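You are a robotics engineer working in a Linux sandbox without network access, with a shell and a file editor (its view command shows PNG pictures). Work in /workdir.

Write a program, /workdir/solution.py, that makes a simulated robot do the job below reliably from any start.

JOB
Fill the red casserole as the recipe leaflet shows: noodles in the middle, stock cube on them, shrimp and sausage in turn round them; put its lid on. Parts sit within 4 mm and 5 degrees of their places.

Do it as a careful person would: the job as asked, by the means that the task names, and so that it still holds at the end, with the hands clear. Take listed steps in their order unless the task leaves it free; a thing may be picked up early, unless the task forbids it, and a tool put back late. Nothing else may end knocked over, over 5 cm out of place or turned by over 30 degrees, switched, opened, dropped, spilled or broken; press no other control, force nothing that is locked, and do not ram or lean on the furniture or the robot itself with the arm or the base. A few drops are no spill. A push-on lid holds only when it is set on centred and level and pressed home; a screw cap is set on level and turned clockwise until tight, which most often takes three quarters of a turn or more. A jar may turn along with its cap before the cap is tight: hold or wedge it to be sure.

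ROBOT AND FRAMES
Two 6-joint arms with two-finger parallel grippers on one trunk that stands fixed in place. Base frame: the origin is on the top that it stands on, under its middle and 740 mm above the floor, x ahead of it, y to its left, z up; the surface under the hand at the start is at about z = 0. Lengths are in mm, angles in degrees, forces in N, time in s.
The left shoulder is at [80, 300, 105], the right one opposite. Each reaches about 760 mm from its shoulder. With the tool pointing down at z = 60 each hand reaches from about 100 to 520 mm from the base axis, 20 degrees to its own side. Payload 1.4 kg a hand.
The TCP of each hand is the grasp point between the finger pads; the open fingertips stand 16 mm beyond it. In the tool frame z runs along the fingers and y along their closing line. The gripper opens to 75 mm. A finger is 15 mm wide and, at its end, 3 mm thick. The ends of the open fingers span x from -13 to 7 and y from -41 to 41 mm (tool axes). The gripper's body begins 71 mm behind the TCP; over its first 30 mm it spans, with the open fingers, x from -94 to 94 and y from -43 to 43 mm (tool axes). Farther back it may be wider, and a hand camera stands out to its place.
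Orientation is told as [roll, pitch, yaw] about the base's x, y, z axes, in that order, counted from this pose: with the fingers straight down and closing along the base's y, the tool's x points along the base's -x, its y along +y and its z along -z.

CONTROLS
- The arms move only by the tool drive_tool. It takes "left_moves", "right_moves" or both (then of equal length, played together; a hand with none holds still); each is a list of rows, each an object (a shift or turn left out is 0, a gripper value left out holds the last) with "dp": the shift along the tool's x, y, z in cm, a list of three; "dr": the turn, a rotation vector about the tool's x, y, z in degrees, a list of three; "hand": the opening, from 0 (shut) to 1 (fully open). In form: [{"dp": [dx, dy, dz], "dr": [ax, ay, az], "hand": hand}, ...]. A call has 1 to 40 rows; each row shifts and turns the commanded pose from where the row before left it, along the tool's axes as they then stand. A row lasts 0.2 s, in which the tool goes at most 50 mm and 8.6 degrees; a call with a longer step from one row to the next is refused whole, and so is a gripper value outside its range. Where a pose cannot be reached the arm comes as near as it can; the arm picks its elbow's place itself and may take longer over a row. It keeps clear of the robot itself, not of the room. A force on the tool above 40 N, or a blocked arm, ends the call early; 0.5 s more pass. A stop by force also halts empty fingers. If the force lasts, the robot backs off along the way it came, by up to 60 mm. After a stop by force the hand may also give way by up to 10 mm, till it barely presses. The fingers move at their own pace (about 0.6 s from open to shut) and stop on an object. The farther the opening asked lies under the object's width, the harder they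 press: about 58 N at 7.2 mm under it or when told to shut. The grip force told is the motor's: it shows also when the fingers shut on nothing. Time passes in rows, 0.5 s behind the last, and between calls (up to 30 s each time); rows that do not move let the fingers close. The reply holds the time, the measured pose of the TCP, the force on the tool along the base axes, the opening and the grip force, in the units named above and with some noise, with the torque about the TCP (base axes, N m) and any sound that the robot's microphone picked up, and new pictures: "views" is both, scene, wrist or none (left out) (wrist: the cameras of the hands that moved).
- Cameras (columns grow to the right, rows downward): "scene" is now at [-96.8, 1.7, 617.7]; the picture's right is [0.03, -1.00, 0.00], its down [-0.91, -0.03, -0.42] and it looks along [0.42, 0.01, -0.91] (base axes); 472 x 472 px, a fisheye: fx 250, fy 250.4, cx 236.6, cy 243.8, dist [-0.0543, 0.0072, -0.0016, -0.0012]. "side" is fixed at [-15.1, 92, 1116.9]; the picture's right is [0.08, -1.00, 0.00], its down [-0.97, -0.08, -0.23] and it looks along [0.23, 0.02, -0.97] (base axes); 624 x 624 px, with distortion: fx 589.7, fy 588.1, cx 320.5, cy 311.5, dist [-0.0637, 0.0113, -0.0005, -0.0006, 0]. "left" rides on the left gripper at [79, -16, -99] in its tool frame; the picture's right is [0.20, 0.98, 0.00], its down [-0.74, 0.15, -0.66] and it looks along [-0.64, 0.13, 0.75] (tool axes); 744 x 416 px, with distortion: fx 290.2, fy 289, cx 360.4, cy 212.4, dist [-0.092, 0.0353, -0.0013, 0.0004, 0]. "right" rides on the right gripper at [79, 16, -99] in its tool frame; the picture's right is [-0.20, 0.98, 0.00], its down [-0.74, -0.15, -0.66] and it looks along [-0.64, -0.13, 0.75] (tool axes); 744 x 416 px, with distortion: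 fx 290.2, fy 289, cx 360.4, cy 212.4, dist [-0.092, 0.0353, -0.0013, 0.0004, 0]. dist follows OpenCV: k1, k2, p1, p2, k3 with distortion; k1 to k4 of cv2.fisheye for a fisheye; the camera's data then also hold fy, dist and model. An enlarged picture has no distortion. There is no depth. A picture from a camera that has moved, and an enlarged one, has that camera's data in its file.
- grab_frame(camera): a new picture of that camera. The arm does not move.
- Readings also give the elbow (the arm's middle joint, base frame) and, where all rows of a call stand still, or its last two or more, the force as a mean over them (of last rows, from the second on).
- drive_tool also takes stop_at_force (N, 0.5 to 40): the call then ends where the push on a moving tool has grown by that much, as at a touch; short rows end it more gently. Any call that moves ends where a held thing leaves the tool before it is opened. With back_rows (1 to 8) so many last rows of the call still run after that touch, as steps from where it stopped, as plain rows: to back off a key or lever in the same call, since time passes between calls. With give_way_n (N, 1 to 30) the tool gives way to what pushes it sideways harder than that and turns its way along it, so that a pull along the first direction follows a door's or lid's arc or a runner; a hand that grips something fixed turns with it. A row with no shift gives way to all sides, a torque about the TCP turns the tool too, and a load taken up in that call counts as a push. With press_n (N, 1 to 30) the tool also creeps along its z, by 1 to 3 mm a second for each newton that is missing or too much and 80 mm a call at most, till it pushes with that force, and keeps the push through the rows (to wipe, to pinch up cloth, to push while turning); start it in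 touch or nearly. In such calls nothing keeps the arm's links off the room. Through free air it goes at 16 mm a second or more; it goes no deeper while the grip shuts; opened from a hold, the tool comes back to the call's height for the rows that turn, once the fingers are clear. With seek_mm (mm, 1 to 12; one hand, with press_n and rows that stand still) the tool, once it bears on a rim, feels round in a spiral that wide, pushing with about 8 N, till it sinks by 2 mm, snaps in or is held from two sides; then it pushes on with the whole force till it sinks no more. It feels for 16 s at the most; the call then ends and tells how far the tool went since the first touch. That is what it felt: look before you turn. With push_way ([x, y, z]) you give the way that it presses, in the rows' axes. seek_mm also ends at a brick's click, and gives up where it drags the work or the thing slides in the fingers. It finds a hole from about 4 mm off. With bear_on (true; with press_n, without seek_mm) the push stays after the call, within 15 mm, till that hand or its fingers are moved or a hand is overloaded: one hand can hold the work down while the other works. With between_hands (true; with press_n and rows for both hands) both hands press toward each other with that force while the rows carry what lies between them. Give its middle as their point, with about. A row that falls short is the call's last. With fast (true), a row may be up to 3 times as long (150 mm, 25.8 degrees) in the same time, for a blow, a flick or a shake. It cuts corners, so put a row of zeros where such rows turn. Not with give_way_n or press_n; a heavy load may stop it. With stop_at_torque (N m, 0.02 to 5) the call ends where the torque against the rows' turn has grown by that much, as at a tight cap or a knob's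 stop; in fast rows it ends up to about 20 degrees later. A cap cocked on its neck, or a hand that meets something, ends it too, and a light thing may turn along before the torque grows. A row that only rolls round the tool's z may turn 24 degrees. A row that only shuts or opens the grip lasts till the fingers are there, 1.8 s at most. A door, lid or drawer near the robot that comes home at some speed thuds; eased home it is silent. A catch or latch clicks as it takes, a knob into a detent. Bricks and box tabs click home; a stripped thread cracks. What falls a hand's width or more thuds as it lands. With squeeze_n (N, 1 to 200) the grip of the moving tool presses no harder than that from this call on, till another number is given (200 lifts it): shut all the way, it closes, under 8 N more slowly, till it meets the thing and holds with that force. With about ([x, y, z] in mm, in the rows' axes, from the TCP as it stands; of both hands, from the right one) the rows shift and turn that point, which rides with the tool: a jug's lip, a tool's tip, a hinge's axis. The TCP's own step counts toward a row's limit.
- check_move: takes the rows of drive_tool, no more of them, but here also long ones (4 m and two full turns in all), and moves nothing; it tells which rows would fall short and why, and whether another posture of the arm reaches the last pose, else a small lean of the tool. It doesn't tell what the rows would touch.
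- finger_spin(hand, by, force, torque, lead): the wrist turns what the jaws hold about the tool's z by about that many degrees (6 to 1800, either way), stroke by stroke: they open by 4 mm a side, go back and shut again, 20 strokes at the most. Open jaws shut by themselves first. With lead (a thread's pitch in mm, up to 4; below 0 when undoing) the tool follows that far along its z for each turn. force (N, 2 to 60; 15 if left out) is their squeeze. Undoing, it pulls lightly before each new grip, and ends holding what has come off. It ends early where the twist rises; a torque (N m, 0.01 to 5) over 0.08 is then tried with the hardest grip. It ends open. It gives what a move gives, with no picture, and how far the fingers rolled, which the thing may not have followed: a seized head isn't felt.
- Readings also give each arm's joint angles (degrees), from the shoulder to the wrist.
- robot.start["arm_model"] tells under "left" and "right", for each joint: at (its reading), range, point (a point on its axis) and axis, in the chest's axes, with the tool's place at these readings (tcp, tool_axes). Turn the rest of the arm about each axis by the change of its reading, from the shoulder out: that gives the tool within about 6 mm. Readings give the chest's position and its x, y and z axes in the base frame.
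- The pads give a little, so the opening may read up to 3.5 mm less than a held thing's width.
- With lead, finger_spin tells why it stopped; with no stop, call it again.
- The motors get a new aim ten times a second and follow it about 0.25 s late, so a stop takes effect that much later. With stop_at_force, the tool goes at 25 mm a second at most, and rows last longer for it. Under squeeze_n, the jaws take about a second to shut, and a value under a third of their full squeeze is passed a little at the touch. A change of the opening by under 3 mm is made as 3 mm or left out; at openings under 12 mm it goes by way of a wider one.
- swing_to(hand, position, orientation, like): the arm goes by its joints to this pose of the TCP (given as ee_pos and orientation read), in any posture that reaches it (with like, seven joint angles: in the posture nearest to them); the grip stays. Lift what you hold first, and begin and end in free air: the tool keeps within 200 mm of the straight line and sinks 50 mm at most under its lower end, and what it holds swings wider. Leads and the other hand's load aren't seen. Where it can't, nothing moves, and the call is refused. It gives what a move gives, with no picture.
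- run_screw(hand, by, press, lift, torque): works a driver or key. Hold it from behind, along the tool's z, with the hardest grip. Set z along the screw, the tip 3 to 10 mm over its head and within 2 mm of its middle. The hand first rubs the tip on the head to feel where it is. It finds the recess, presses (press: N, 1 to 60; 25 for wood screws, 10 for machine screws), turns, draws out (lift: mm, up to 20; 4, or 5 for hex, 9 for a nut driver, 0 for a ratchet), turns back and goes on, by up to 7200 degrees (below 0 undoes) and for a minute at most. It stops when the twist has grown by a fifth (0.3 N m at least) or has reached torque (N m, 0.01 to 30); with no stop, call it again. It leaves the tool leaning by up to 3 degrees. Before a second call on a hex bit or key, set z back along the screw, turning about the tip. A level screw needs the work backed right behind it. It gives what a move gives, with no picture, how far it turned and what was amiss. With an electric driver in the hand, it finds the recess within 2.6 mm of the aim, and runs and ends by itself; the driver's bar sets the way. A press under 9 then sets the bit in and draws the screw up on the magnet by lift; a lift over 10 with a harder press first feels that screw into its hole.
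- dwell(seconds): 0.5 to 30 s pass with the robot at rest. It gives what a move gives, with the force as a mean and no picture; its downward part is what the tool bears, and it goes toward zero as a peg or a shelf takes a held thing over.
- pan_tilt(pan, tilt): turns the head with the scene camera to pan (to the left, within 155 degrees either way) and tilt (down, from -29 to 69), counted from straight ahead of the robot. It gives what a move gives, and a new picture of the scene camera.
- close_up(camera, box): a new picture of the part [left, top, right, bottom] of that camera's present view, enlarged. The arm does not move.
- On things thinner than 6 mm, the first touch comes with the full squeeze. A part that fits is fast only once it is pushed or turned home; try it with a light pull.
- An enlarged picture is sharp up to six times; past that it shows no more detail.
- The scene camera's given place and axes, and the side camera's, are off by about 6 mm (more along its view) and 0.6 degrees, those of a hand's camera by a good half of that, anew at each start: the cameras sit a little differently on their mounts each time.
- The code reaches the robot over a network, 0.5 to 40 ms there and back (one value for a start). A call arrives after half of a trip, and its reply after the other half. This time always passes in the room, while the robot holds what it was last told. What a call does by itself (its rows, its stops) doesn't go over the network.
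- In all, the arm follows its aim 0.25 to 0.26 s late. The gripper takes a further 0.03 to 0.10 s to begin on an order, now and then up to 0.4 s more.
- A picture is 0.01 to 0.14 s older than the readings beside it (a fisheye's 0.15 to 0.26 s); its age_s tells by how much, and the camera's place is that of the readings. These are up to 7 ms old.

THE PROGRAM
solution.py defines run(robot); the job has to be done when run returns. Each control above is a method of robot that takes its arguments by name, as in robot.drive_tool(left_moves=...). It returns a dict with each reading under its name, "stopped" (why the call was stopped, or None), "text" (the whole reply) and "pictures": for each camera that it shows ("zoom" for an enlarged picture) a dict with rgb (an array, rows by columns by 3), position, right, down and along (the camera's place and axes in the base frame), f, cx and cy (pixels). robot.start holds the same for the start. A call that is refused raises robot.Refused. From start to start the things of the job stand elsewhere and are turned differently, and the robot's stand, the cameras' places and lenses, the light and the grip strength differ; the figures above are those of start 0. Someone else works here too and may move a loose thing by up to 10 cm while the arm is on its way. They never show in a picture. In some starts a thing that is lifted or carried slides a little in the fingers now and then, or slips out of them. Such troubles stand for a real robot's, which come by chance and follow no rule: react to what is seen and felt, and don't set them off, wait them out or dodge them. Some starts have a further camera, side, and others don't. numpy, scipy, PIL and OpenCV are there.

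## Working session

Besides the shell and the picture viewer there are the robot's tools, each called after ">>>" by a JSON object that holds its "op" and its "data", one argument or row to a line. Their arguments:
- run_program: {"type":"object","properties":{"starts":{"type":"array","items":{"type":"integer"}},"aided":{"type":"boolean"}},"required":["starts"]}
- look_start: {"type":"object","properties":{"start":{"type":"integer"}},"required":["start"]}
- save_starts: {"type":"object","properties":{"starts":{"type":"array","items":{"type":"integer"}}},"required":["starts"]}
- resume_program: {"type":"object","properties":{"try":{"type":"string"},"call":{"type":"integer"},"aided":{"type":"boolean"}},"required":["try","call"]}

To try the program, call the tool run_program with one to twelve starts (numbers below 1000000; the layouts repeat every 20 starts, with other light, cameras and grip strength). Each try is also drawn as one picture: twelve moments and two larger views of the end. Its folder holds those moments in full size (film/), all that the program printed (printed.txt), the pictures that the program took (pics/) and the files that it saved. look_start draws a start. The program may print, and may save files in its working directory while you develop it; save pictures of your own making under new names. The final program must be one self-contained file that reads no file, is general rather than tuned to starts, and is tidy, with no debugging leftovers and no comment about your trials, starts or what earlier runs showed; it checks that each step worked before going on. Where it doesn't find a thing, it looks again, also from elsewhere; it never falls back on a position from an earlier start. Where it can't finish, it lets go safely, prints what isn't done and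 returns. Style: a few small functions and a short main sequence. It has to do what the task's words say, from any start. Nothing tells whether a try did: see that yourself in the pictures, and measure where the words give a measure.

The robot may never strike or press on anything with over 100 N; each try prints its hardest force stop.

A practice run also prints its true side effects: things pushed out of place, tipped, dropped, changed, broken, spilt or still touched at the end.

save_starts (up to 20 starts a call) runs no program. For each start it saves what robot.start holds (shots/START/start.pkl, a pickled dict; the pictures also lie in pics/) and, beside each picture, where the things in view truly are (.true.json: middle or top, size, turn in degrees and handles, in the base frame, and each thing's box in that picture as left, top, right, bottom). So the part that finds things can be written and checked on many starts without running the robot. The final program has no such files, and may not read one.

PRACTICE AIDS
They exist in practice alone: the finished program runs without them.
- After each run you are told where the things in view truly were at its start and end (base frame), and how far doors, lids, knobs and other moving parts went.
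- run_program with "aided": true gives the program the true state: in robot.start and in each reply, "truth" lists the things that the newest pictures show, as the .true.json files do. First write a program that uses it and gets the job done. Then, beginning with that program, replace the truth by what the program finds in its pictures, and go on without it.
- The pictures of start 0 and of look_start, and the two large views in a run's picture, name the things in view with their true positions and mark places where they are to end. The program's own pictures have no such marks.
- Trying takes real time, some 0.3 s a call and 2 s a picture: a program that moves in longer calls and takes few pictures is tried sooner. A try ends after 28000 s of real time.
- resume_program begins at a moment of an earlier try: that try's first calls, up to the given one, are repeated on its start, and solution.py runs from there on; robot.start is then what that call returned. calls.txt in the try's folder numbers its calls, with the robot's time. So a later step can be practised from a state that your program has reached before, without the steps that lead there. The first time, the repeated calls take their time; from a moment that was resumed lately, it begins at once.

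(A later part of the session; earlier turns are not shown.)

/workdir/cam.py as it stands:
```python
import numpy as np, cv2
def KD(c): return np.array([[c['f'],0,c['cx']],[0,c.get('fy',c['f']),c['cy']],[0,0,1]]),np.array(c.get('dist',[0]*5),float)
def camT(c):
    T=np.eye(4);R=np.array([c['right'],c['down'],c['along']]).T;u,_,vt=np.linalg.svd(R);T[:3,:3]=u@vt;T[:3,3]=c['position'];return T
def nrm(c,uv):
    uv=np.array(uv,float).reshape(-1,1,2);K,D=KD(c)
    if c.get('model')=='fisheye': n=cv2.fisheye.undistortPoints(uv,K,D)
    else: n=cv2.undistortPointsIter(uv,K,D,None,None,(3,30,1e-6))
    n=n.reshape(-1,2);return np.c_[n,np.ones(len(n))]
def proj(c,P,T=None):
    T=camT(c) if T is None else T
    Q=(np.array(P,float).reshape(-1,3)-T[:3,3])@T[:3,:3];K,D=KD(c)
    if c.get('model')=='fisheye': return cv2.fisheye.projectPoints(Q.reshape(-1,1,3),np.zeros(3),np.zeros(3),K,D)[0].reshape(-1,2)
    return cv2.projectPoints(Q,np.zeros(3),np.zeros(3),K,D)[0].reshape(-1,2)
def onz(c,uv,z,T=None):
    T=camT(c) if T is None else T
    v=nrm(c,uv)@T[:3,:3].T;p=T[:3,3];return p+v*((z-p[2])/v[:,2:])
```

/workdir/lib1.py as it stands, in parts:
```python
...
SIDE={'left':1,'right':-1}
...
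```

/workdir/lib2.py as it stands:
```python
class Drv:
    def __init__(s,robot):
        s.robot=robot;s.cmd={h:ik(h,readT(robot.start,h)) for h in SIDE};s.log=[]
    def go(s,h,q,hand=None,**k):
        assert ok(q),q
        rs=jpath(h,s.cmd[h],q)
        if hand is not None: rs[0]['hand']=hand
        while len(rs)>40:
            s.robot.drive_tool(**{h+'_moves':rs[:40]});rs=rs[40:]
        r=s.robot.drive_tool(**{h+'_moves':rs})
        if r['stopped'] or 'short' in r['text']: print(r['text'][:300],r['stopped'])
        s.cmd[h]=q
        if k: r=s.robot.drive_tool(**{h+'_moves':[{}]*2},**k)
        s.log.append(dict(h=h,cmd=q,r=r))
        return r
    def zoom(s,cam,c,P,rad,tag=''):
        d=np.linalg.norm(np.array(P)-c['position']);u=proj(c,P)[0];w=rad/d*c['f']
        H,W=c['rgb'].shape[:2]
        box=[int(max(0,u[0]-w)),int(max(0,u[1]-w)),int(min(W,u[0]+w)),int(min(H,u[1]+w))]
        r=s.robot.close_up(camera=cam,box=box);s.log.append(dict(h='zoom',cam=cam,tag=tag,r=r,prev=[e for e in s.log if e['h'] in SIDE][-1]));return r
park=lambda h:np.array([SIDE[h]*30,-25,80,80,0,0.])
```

View /workdir/v/a.png

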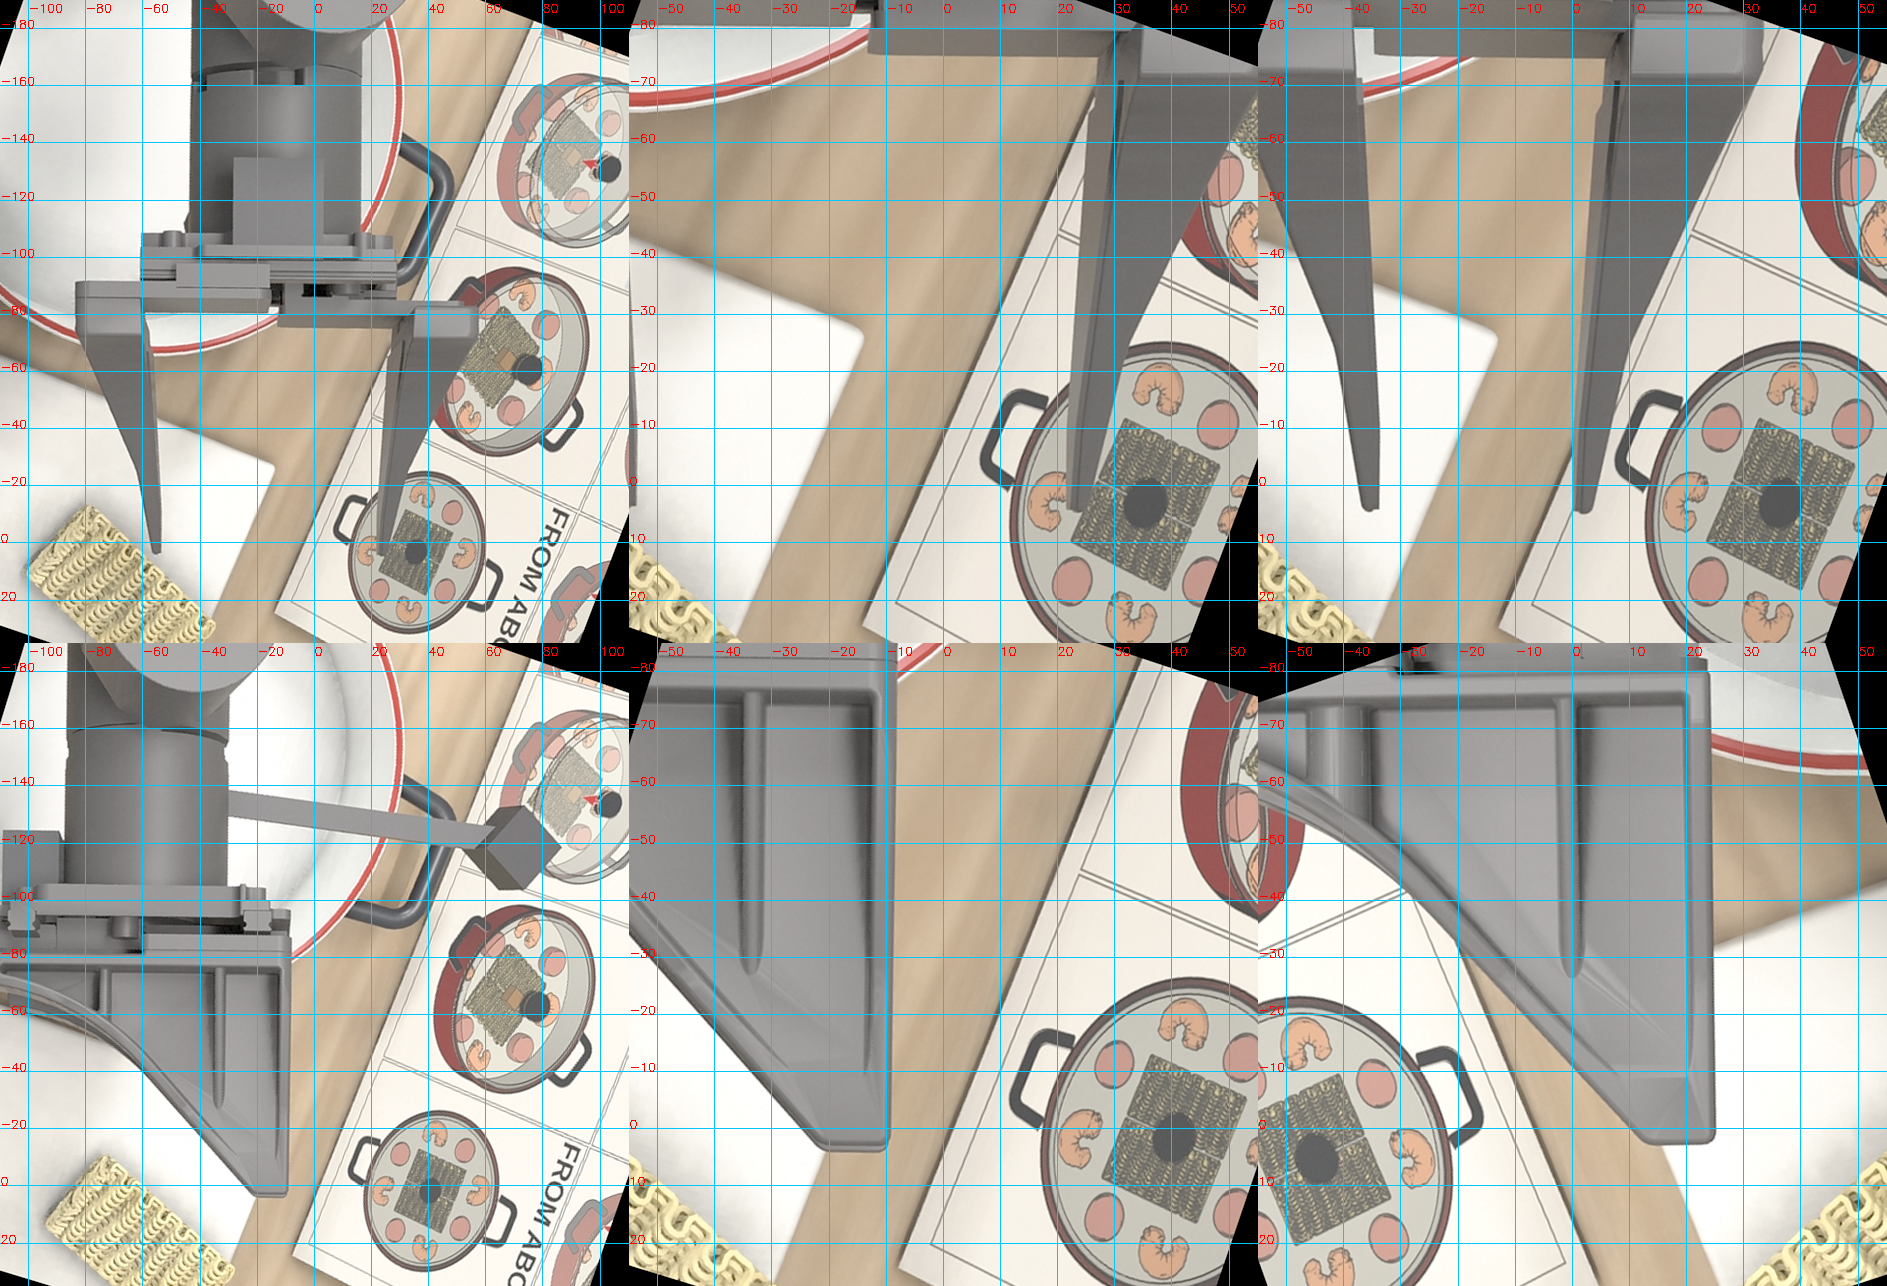

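```bash
cd /workdir; cat lib1.py cam.py lib2.py > solution.py; cat >> solution.py <<'E'
def run(robot):
    d=Drv(robot)
    C=[np.array(t['centre']) for t in robot.start['truth'] if t['name']=='red casserole'][0]*[1,1,0]
    for a in SIDE:
        d.go(a,park(a)*[0,1,1,1,1,1]);d.go(a,park(a))
    robot.pan_tilt(pan=0,tilt=55)
    robot.dwell(seconds=.5)
    r=robot.grab_frame(camera='scene');c=r['pictures']['scene'];d.log.append(dict(h='scene',r=r))
    d.zoom('scene',c,[350,50,0],450,'all')
    d.zoom('scene',c,C+[0,0,60],170,'pot')
    d.zoom('scene',c,C+[-70,-245,0],180,'near')
    d.zoom('scene',c,C+[190,-260,0],180,'far')
    d.zoom('scene',c,C+[20,255,0],160,'lid')
    pickle.dump(dict(log=d.log,start=robot.start),open('log.pkl','wb'))
E
```

```text
(no output)
```

>>> {"op": "run_program", "data": {
  "starts": [20,21,22,23,24,25,26,27,28,29],
  "aided": true
}}

```text
start 20: the program ran to its end; ended at 10 s after 12 calls; force stops 0; side effects: none; picture: runs/008_start20/film.png
truly, at the start (base frame, mm): red casserole middle [271.0, 150.0, 34.0], turned -90.0 degrees; boiled shrimp middle [155.0, -26.0, 16.0], turned -69.0 degrees; smoked sausage chunk middle [89.0, -162.0, 17.0], turned -84.0 degrees; boiled shrimp middle [121.0, -96.0, 16.0], turned 137.0 degrees; smoked sausage chunk middle [212.0, -174.0, 23.0], turned -115.0 degrees; boiled shrimp middle [211.0, -24.0, 16.0], turned 91.0 degrees; smoked sausage chunk middle [311.0, -167.0, 23.0], turned 121.0 degrees; boiled shrimp middle [215.0, -99.0, 16.0], turned 171.0 degrees; smoked sausage chunk middle [273.0, -97.0, 23.0], turned -4.0 degrees; half noodle block middle [571.0, -150.0, 12.0], turned 147.0 degrees; half noodle block middle [363.0, -69.0, 21.0],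 turned -111.0 degrees; stock cube middle [365.0, -204.0, 11.0], turned 9.0 degrees; casserole lid middle [247.0, 407.0, 29.0], turned 87.0 degrees; three-armed spreader middle [369.0, -285.0, 14.0], turned -90.0 degrees; steel skewer middle [383.0, -407.0, 70.0], turned -90.0 degrees; green pepper square middle [277.0, -316.0, 11.0], turned -81.0 degrees
truly, at the end (base frame, mm): red casserole middle [271.0, 150.0, 34.0], turned -90.0 degrees; boiled shrimp middle [155.0, -26.0, 16.0], turned -69.0 degrees; smoked sausage chunk middle [89.0, -162.0, 17.0], turned -84.0 degrees; boiled shrimp middle [121.0, -96.0, 16.0], turned 137.0 degrees; smoked sausage chunk middle [212.0, -174.0, 23.0], turned -115.0 degrees; boiled shrimp middle [211.0, -24.0, 16.0], turned 91.0 degrees; smoked sausage chunk middle [311.0, -167.0, 23.0], turned 121.0 degrees; boiled shrimp middle [215.0, -99.0, 16.0], turned 171.0 degrees; smoked sausage chunk middle [273.0, -97.0, 23.0], turned -4.0 degrees; half noodle block middle [571.0, -150.0, 12.0], turned 147.0 degrees; half noodle block middle [363.0, -69.0, 21.0], turned -111.0 degrees; stock cube middle [365.0, -204.0, 11.0], turned 9.0 degrees; casserole lid middle [247.0, 407.0, 29.0], turned 87.0 degrees; steel skewer middle [383.0, -407.0, 70.0], turned -90.0 degrees; steel skewer middle [382.0, -452.0, 70.0], turned -90.0 degrees; steel skewer middle [382.0, -494.0, 70.0], turned -90.0 degrees

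start 21: the program ran to its end; ended at 10 s after 12 calls; force stops 0; side effects: none; picture: runs/008_start21/film.png
truly, at the start (base frame, mm): red casserole middle [262.0, 102.0, 34.0], turned -92.0 degrees; boiled shrimp middle [123.0, -67.0, 16.0], turned -131.0 degrees; smoked sausage chunk middle [114.0, -202.0, 23.0], turned -20.0 degrees; boiled shrimp middle [150.0, -149.0, 16.0], turned 8.0 degrees; smoked sausage chunk middle [210.0, -220.0, 23.0], turned -42.0 degrees; boiled shrimp middle [214.0, -86.0, 16.0], turned 88.0 degrees; smoked sausage chunk middle [442.0, -235.0, 14.0], turned 156.0 degrees; boiled shrimp middle [210.0, -147.0, 16.0], turned -95.0 degrees; smoked sausage chunk middle [308.0, -213.0, 23.0], turned -177.0 degrees; half noodle block middle [293.0, -116.0, 21.0], turned -5.0 degrees; half noodle block middle [375.0, -118.0, 21.0], turned 1.0 degrees; stock cube middle [482.0, -177.0, 10.0], turned 177.0 degrees; casserole lid middle [307.0, 358.0, 29.0], turned -92.0 degrees; three-armed spreader middle [369.0, -335.0, 14.0], turned -90.0 degrees; green pepper square middle [277.0, -304.0, 11.0], turned -90.0 degrees; steel skewer middle [383.0, -457.0, 70.0], turned -90.0 degrees
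truly, at the end (base frame, mm): red casserole middle [262.0, 102.0, 34.0], turned -92.0 degrees; boiled shrimp middle [123.0, -67.0, 16.0], turned -131.0 degrees; smoked sausage chunk middle [114.0, -202.0, 23.0], turned -20.0 degrees; boiled shrimp middle [150.0, -149.0, 16.0], turned 8.0 degrees; smoked sausage chunk middle [210.0, -220.0, 23.0], turned -42.0 degrees; boiled shrimp middle [214.0, -86.0, 16.0], turned 88.0 degrees; smoked sausage chunk middle [442.0, -235.0, 14.0], turned 156.0 degrees; boiled shrimp middle [210.0, -147.0, 16.0], turned -95.0 degrees; smoked sausage chunk middle [308.0, -213.0, 23.0], turned -177.0 degrees; half noodle block middle [293.0, -116.0, 21.0], turned -5.0 degrees; half noodle block middle [375.0, -118.0, 21.0], turned 1.0 degrees; stock cube middle [482.0, -177.0, 10.0], turned 177.0 degrees; casserole lid middle [307.0, 358.0, 29.0], turned -92.0 degrees; steel skewer middle [383.0, -457.0, 70.0], turned -90.0 degrees; pepper jar middle [231.0, 525.0, 40.0], turned -65.0 degrees; steel skewer middle [382.0, -502.0, 70.0], turned -90.0 degrees

start 22: the program ran to its end; ended at 11 s after 12 calls; force stops 0; side effects: none; picture: runs/008_start22/film.png
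truly, at the start (base frame, mm): red casserole middle [371.0, 150.0, 34.0], turned -90.0 degrees; boiled shrimp middle [260.0, -5.0, 16.0], turned -146.0 degrees; smoked sausage chunk middle [240.0, -59.0, 23.0], turned -89.0 degrees; boiled shrimp middle [412.0, -147.0, 16.0], turned 133.0 degrees; smoked sausage chunk middle [324.0, -165.0, 23.0], turned -40.0 degrees; boiled shrimp middle [324.0, -31.0, 16.0], turned 90.0 degrees; smoked sausage chunk middle [664.0, -184.0, 14.0], turned -123.0 degrees; boiled shrimp middle [326.0, -106.0, 16.0], turned 170.0 degrees; smoked sausage chunk middle [614.0, -68.0, 14.0], turned 61.0 degrees; half noodle block middle [404.0, -58.0, 21.0], turned -3.0 degrees; half noodle block middle [486.0, -58.0, 21.0], turned 3.0 degrees; stock cube middle [481.0, -189.0, 19.0], turned 160.0 degrees; casserole lid middle [382.0, 401.0, 29.0], turned -89.0 degrees; green pepper square middle [377.0, -316.0, 11.0], turned -81.0 degrees; green pepper square middle [377.0, -254.0, 11.0], turned -90.0 degrees; small wooden board middle [376.0, -285.0, 3.0], turned -90.0 degrees
truly, at the end (base frame, mm): red casserole middle [371.0, 150.0, 34.0], turned -90.0 degrees; boiled shrimp middle [260.0, -5.0, 16.0], turned -146.0 degrees; smoked sausage chunk middle [240.0, -59.0, 23.0], turned -89.0 degrees; boiled shrimp middle [412.0, -147.0, 16.0], turned 133.0 degrees; smoked sausage chunk middle [324.0, -165.0, 23.0], turned -40.0 degrees; boiled shrimp middle [324.0, -31.0, 16.0], turned 90.0 degrees; smoked sausage chunk middle [664.0, -184.0, 14.0], turned -123.0 degrees; boiled shrimp middle [326.0, -106.0, 16.0], turned 170.0 degrees; smoked sausage chunk middle [614.0, -68.0, 14.0], turned 61.0 degrees; half noodle block middle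 [404.0, -58.0, 21.0], turned -3.0 degrees; half noodle block middle [486.0, -58.0, 21.0], turned 3.0 degrees; stock cube middle [481.0, -189.0, 19.0], turned 160.0 degrees; casserole lid middle [382.0, 401.0, 29.0], turned -89.0 degrees; sausage round middle [253.0, -316.0, 17.0], turned -90.0 degrees; skewer stand middle [331.0, -450.0, 78.0], turned -90.0 degrees; green pepper square middle [315.0, -316.0, 11.0], turned -99.0 degrees

start 23: the program ran to its end; ended at 10 s after 12 calls; force stops 0; side effects: none; picture: runs/008_start23/film.png
truly, at the start (base frame, mm): red casserole middle [249.0, 39.0, 34.0], turned -90.0 degrees; boiled shrimp middle [120.0, -128.0, 14.0], turned -79.0 degrees; smoked sausage chunk middle [151.0, -282.0, 23.0], turned 28.0 degrees; boiled shrimp middle [129.0, -199.0, 16.0], turned -64.0 degrees; smoked sausage chunk middle [224.0, -265.0, 23.0], turned -40.0 degrees; boiled shrimp middle [224.0, -131.0, 16.0], turned 90.0 degrees; smoked sausage chunk middle [214.0, -203.0, 23.0], turned 36.0 degrees; boiled shrimp middle [542.0, -242.0, 7.0], turned 30.0 degrees; smoked sausage chunk middle [342.0, -269.0, 23.0], turned 1.0 degrees; half noodle block middle [304.0, -158.0, 21.0], turned -3.0 degrees; half noodle block middle [385.0, -145.0, 21.0], turned -172.0 degrees; stock cube middle [480.0, -270.0, 10.0], turned 9.0 degrees; casserole lid middle [280.0, 294.0, 29.0], turned -86.0 degrees; three-armed spreader middle [369.0, -385.0, 14.0], turned -90.0 degrees; green pepper square middle [277.0, -354.0, 11.0], turned -90.0 degrees; small wooden board middle [276.0, -385.0, 3.0], turned -90.0 degrees
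truly, at the end (base frame, mm): red casserole middle [249.0, 39.0, 34.0], turned -90.0 degrees; boiled shrimp middle [120.0, -128.0, 14.0], turned -79.0 degrees; smoked sausage chunk middle [151.0, -282.0, 23.0], turned 28.0 degrees; boiled shrimp middle [129.0, -199.0, 16.0], turned -64.0 degrees; smoked sausage chunk middle [224.0, -265.0, 23.0], turned -40.0 degrees; boiled shrimp middle [224.0, -131.0, 16.0], turned 90.0 degrees; smoked sausage chunk middle [214.0, -203.0, 23.0], turned 36.0 degrees; boiled shrimp middle [542.0, -242.0, 7.0], turned 30.0 degrees; smoked sausage chunk middle [342.0, -269.0, 23.0], turned 1.0 degrees; half noodle block middle [304.0, -158.0, 21.0], turned -3.0 degrees; half noodle block middle [385.0, -145.0, 21.0], turned -172.0 degrees; stock cube middle [480.0, -270.0, 10.0], turned 9.0 degrees; casserole lid middle [280.0, 294.0, 29.0], turned -86.0 degrees; pepper jar middle [231.0, 475.0, 40.0], turned -65.0 degrees; steel skewer middle [383.0, -507.0, 70.0], turned -90.0 degrees; cayenne jar middle [151.0, 475.0, 40.0], turned -90.0 degrees

start 24: the program ran to its end; ended at 10 s after 12 calls; force stops 0; side effects: none; picture: runs/008_start24/film.png
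truly, at the start (base frame, mm): red casserole middle [371.0, 50.0, 34.0], turned -90.0 degrees; boiled shrimp middle [214.0, -110.0, 12.0], turned 120.0 degrees; smoked sausage chunk middle [269.0, -274.0, 23.0], turned 86.0 degrees; boiled shrimp middle [213.0, -189.0, 12.0], turned -2.0 degrees; smoked sausage chunk middle [355.0, -265.0, 23.0], turned -160.0 degrees; boiled shrimp middle [324.0, -131.0, 16.0], turned 90.0 degrees; smoked sausage chunk middle [310.0, -194.0, 23.0], turned -1.0 degrees; boiled shrimp middle [597.0, -211.0, 7.0], turned -117.0 degrees; smoked sausage chunk middle [667.0, -259.0, 14.0], turned -6.0 degrees; half noodle block middle [396.0, -173.0, 21.0], turned 7.0 degrees; half noodle block middle [486.0, -158.0, 21.0], turned 3.0 degrees; stock cube middle [613.0, -272.0, 10.0], turned 11.0 degrees; casserole lid middle [407.0, 297.0, 29.0], turned -87.0 degrees; green pepper square middle [377.0, -354.0, 11.0], turned -90.0 degrees; sausage round middle [315.0, -354.0, 17.0], turned -81.0 degrees; small wooden board middle [376.0, -385.0, 3.0], turned -90.0 degrees
truly, at the end (base frame, mm): red casserole middle [371.0, 50.0, 34.0], turned -90.0 degrees; boiled shrimp middle [214.0, -110.0, 12.0], turned 120.0 degrees; smoked sausage chunk middle [269.0, -274.0, 23.0], turned 86.0 degrees; boiled shrimp middle [213.0, -189.0, 12.0], turned -2.0 degrees; smoked sausage chunk middle [355.0, -265.0, 23.0], turned -160.0 degrees; boiled shrimp middle [324.0, -131.0, 16.0], turned 90.0 degrees; smoked sausage chunk middle [310.0, -194.0, 23.0], turned -1.0 degrees; boiled shrimp middle [597.0, -211.0, 7.0], turned -117.0 degrees; smoked sausage chunk middle [667.0, -259.0, 14.0], turned -6.0 degrees; half noodle block middle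 [396.0, -173.0, 21.0], turned 7.0 degrees; half noodle block middle [486.0, -158.0, 21.0], turned 3.0 degrees; stock cube middle [613.0, -272.0, 10.0], turned 11.0 degrees; casserole lid middle [407.0, 297.0, 29.0], turned -87.0 degrees; sausage round middle [253.0, -416.0, 17.0], turned -90.0 degrees; cayenne jar middle [251.0, 475.0, 40.0], turned -90.0 degrees; sausage round middle [253.0, -354.0, 17.0], turned -99.0 degrees

start 25: the program ran to its end; ended at 10 s after 12 calls; force stops 0; side effects: none; picture: runs/008_start25/film.png
truly, at the start (base frame, mm): red casserole middle [313.0, 150.0, 34.0], turned -93.0 degrees; boiled shrimp middle [174.0, -18.0, 16.0], turned -124.0 degrees; smoked sausage chunk middle [163.0, -202.0, 18.0], turned 8.0 degrees; boiled shrimp middle [546.0, -139.0, 7.0], turned -165.0 degrees; smoked sausage chunk middle [243.0, -182.0, 23.0], turned 69.0 degrees; boiled shrimp middle [264.0, -25.0, 16.0], turned 90.0 degrees; smoked sausage chunk middle [330.0, -159.0, 23.0], turned 10.0 degrees; boiled shrimp middle [266.0, -100.0, 16.0], turned 170.0 degrees; smoked sausage chunk middle [386.0, -181.0, 23.0], turned 177.0 degrees; half noodle block middle [344.0, -52.0, 21.0], turned -3.0 degrees; half noodle block middle [426.0, -52.0, 21.0], turned 3.0 degrees; stock cube middle [479.0, -195.0, 14.0], turned -164.0 degrees; casserole lid middle [366.0, 398.0, 29.0], turned -90.0 degrees; three-armed spreader middle [419.0, -285.0, 14.0], turned -90.0 degrees; steel skewer middle [433.0, -407.0, 70.0], turned -90.0 degrees; green pepper square middle [327.0, -316.0, 11.0], turned -81.0 degrees
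truly, at the end (base frame, mm): red casserole middle [313.0, 150.0, 34.0], turned -93.0 degrees; boiled shrimp middle [174.0, -18.0, 16.0], turned -124.0 degrees; smoked sausage chunk middle [163.0, -202.0, 18.0], turned 8.0 degrees; boiled shrimp middle [546.0, -139.0, 7.0], turned -165.0 degrees; smoked sausage chunk middle [243.0, -182.0, 23.0], turned 69.0 degrees; boiled shrimp middle [264.0, -25.0, 16.0], turned 90.0 degrees; smoked sausage chunk middle [330.0, -159.0, 23.0], turned 10.0 degrees; boiled shrimp middle [266.0, -100.0, 16.0], turned 170.0 degrees; smoked sausage chunk middle [386.0, -181.0, 23.0], turned 177.0 degrees; half noodle block middle [344.0, -52.0, 21.0], turned -3.0 degrees; half noodle block middle [426.0, -52.0, 21.0], turned 3.0 degrees; stock cube middle [479.0, -195.0, 14.0], turned -164.0 degrees; casserole lid middle [366.0, 398.0, 29.0], turned -90.0 degrees; skewer stand middle [281.0, -450.0, 78.0], turned -90.0 degrees; steel skewer middle [432.0, -452.0, 70.0], turned -90.0 degrees; sausage round middle [203.0, -316.0, 17.0], turned -90.0 degrees

start 26: the program ran to its end; ended at 10 s after 12 calls; force stops 0; side effects: none; picture: runs/008_start26/film.png
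truly, at the start (base frame, mm): red casserole middle [367.0, -54.0, 34.0], turned -91.0 degrees; boiled shrimp middle [259.0, -205.0, 16.0], turned 91.0 degrees; smoked sausage chunk middle [258.0, -365.0, 23.0], turned -90.0 degrees; boiled shrimp middle [262.0, -295.0, 16.0], turned 10.0 degrees; smoked sausage chunk middle [324.0, -365.0, 23.0], turned -40.0 degrees; boiled shrimp middle [324.0, -231.0, 16.0], turned 90.0 degrees; smoked sausage chunk middle [390.0, -392.0, 23.0], turned 64.0 degrees; boiled shrimp middle [326.0, -306.0, 16.0], turned 170.0 degrees; smoked sausage chunk middle [460.0, -346.0, 23.0], turned -72.0 degrees; half noodle block middle [415.0, -238.0, 21.0], turned -6.0 degrees; half noodle block middle [486.0, -258.0, 21.0], turned 3.0 degrees; stock cube middle [523.0, -347.0, 19.0], turned 15.0 degrees; casserole lid middle [410.0, 193.0, 29.0], turned -90.0 degrees; white prep board middle [376.0, -293.0, 5.0], turned -90.0 degrees; pepper jar middle [331.0, 375.0, 40.0], turned -65.0 degrees; cayenne jar middle [251.0, 375.0, 40.0], turned -90.0 degrees
truly, at the end (base frame, mm): red casserole middle [367.0, -54.0, 34.0], turned -91.0 degrees; boiled shrimp middle [259.0, -205.0, 16.0], turned 91.0 degrees; smoked sausage chunk middle [258.0, -365.0, 23.0], turned -90.0 degrees; boiled shrimp middle [262.0, -295.0, 16.0], turned 10.0 degrees; smoked sausage chunk middle [324.0, -365.0, 23.0], turned -40.0 degrees; boiled shrimp middle [324.0, -231.0, 16.0], turned 90.0 degrees; smoked sausage chunk middle [390.0, -392.0, 23.0], turned 64.0 degrees; boiled shrimp middle [326.0, -306.0, 16.0], turned 170.0 degrees; smoked sausage chunk middle [460.0, -346.0, 23.0], turned -72.0 degrees; half noodle block middle [415.0, -238.0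, 21.0], turned -6.0 degrees; half noodle block middle [486.0, -258.0, 21.0], turned 3.0 degrees; stock cube middle [523.0, -347.0, 19.0], turned 15.0 degrees; casserole lid middle [410.0, 193.0, 29.0], turned -90.0 degrees; cayenne jar middle [251.0, 375.0, 40.0], turned -90.0 degrees; garlic jar middle [251.0, 450.0, 40.0], turned -90.0 degrees; pepper jar middle [331.0, 375.0, 40.0], turned -65.0 degrees

start 27: the program ran to its end; ended at 10 s after 12 calls; force stops 0; side effects: none; picture: runs/008_start27/film.png
truly, at the start (base frame, mm): red casserole middle [375.0, 137.0, 34.0], turned -91.0 degrees; boiled shrimp middle [267.0, -33.0, 16.0], turned -70.0 degrees; smoked sausage chunk middle [269.0, -149.0, 23.0], turned 92.0 degrees; boiled shrimp middle [405.0, -198.0, 14.0], turned -104.0 degrees; smoked sausage chunk middle [209.0, -192.0, 17.0], turned -158.0 degrees; boiled shrimp middle [324.0, -31.0, 16.0], turned 90.0 degrees; smoked sausage chunk middle [460.0, -139.0, 23.0], turned 100.0 degrees; boiled shrimp middle [340.0, -95.0, 16.0], turned -117.0 degrees; smoked sausage chunk middle [580.0, -155.0, 14.0], turned -38.0 degrees; half noodle block middle [404.0, -58.0, 21.0], turned -3.0 degrees; half noodle block middle [486.0, -58.0, 21.0], turned 3.0 degrees; stock cube middle [451.0, -191.0, 19.0], turned 45.0 degrees; casserole lid middle [378.0, 401.0, 29.0], turned -94.0 degrees; green pepper square middle [377.0, -316.0, 11.0], turned -81.0 degrees; green pepper square middle [377.0, -254.0, 11.0], turned -90.0 degrees; small wooden board middle [376.0, -285.0, 3.0], turned -90.0 degrees
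truly, at the end (base frame, mm): red casserole middle [375.0, 137.0, 34.0], turned -91.0 degrees; boiled shrimp middle [267.0, -33.0, 16.0], turned -70.0 degrees; smoked sausage chunk middle [269.0, -149.0, 23.0], turned 92.0 degrees; boiled shrimp middle [405.0, -198.0, 14.0], turned -104.0 degrees; smoked sausage chunk middle [209.0, -192.0, 17.0], turned -158.0 degrees; boiled shrimp middle [324.0, -31.0, 16.0], turned 90.0 degrees; smoked sausage chunk middle [460.0, -139.0, 23.0], turned 100.0 degrees; boiled shrimp middle [340.0, -95.0, 16.0], turned -117.0 degrees; smoked sausage chunk middle [580.0, -155.0, 14.0], turned -38.0 degrees; half noodle block middle [404.0, -58.0, 21.0], turned -3.0 degrees; half noodle block middle [486.0, -58.0, 21.0], turned 3.0 degrees; stock cube middle [451.0, -191.0, 19.0], turned 45.0 degrees; casserole lid middle [378.0, 401.0, 29.0], turned -94.0 degrees; sausage round middle [253.0, -316.0, 17.0], turned -90.0 degrees; cayenne jar middle [251.0, 575.0, 40.0], turned -90.0 degrees; skewer stand middle [331.0, -450.0, 78.0], turned -90.0 degrees

start 28: the program ran to its end; ended at 10 s after 12 calls; force stops 0; side effects: none; picture: runs/008_start28/film.png
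truly, at the start (base frame, mm): red casserole middle [271.0, 150.0, 34.0], turned -90.0 degrees; boiled shrimp middle [167.0, -33.0, 16.0], turned -70.0 degrees; smoked sausage chunk middle [110.0, -167.0, 18.0], turned -107.0 degrees; boiled shrimp middle [162.0, -95.0, 16.0], turned 10.0 degrees; smoked sausage chunk middle [233.0, -132.0, 23.0], turned 77.0 degrees; boiled shrimp middle [224.0, -31.0, 16.0], turned 90.0 degrees; smoked sausage chunk middle [524.0, -158.0, 14.0], turned -28.0 degrees; boiled shrimp middle [465.0, -126.0, 7.0], turned -107.0 degrees; smoked sausage chunk middle [379.0, -179.0, 23.0], turned -151.0 degrees; half noodle block middle [304.0, -58.0, 21.0], turned -3.0 degrees; half noodle block middle [390.0, -29.0, 21.0], turned 20.0 degrees; stock cube middle [217.0, -192.0, 19.0], turned -88.0 degrees; casserole lid middle [285.0, 406.0, 29.0], turned -88.0 degrees; three-armed spreader middle [369.0, -285.0, 14.0], turned -90.0 degrees; steel skewer middle [383.0, -407.0, 70.0], turned -90.0 degrees; green pepper square middle [277.0, -316.0, 11.0], turned -81.0 degrees
truly, at the end (base frame, mm): red casserole middle [271.0, 150.0, 34.0], turned -90.0 degrees; boiled shrimp middle [167.0, -33.0, 16.0], turned -70.0 degrees; smoked sausage chunk middle [110.0, -167.0, 18.0], turned -107.0 degrees; boiled shrimp middle [162.0, -95.0, 16.0], turned 10.0 degrees; smoked sausage chunk middle [233.0, -132.0, 23.0], turned 77.0 degrees; boiled shrimp middle [224.0, -31.0, 16.0], turned 90.0 degrees; smoked sausage chunk middle [524.0, -158.0, 14.0], turned -28.0 degrees; boiled shrimp middle [465.0, -126.0, 7.0], turned -107.0 degrees; smoked sausage chunk middle [379.0, -179.0, 23.0], turned -151.0 degrees; half noodle block middle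 [304.0, -58.0, 21.0], turned -3.0 degrees; half noodle block middle [390.0, -29.0, 21.0], turned 20.0 degrees; stock cube middle [217.0, -192.0, 19.0], turned -88.0 degrees; casserole lid middle [285.0, 406.0, 29.0], turned -88.0 degrees; steel skewer middle [383.0, -407.0, 70.0], turned -90.0 degrees; steel skewer middle [382.0, -452.0, 70.0], turned -90.0 degrees; steel skewer middle [382.0, -494.0, 70.0], turned -90.0 degrees

start 29: the program ran to its end; ended at 10 s after 12 calls; force stops 0; side effects: none; picture: runs/008_start29/film.png
truly, at the start (base frame, mm): red casserole middle [352.0, 247.0, 34.0], turned -90.0 degrees; boiled shrimp middle [229.0, 60.0, 16.0], turned 167.0 degrees; smoked sausage chunk middle [220.0, -91.0, 23.0], turned -93.0 degrees; boiled shrimp middle [250.0, -1.0, 16.0], turned 10.0 degrees; smoked sausage chunk middle [312.0, -71.0, 23.0], turned -40.0 degrees; boiled shrimp middle [311.0, 63.0, 16.0], turned 90.0 degrees; smoked sausage chunk middle [410.0, -83.0, 23.0], turned 11.0 degrees; boiled shrimp middle [314.0, -12.0, 16.0], turned 170.0 degrees; smoked sausage chunk middle [477.0, -65.0, 23.0], turned -16.0 degrees; half noodle block middle [392.0, 37.0, 21.0], turned -3.0 degrees; half noodle block middle [474.0, 37.0, 21.0], turned 3.0 degrees; stock cube middle [650.0, 8.0, 10.0], turned 155.0 degrees; casserole lid middle [352.0, 508.0, 29.0], turned -91.0 degrees; steel skewer middle [483.0, -307.0, 70.0], turned -90.0 degrees; steel skewer middle [482.0, -352.0, 70.0], turned -90.0 degrees; green pepper square middle [377.0, -216.0, 11.0], turned -81.0 degrees
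truly, at the end (base frame, mm): red casserole middle [352.0, 247.0, 34.0], turned -90.0 degrees; boiled shrimp middle [229.0, 60.0, 16.0], turned 167.0 degrees; smoked sausage chunk middle [220.0, -91.0, 23.0], turned -93.0 degrees; boiled shrimp middle [250.0, -1.0, 16.0], turned 10.0 degrees; smoked sausage chunk middle [312.0, -71.0, 23.0], turned -40.0 degrees; boiled shrimp middle [311.0, 63.0, 16.0], turned 90.0 degrees; smoked sausage chunk middle [410.0, -83.0, 23.0], turned 11.0 degrees; boiled shrimp middle [314.0, -12.0, 16.0], turned 170.0 degrees; smoked sausage chunk middle [477.0, -65.0, 23.0], turned -16.0 degrees; half noodle block middle [392.0, 37.0, 21.0], turned -3.0 degrees; half noodle block middle [474.0, 37.0, 21.0], turned 3.0 degrees; stock cube middle [650.0, 8.0, 10.0], turned 155.0 degrees; casserole lid middle [352.0, 508.0, 29.0], turned -91.0 degrees; curled shrimp middle [256.0, -485.0, 13.0], turned -99.0 degrees; curled shrimp middle [312.0, -485.0, 13.0], turned 119.0 degrees; skewer stand middle [331.0, -350.0, 78.0], turned -90.0 degrees
```

```bash
cd /workdir; ls runs
```

```text
002_start23
003_start0
004_start4
005_start0
006_start10
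007_start0
008_start20
008_start21
008_start22
008_start23
008_start24
008_start25
008_start26
008_start27
008_start28
008_start29
```

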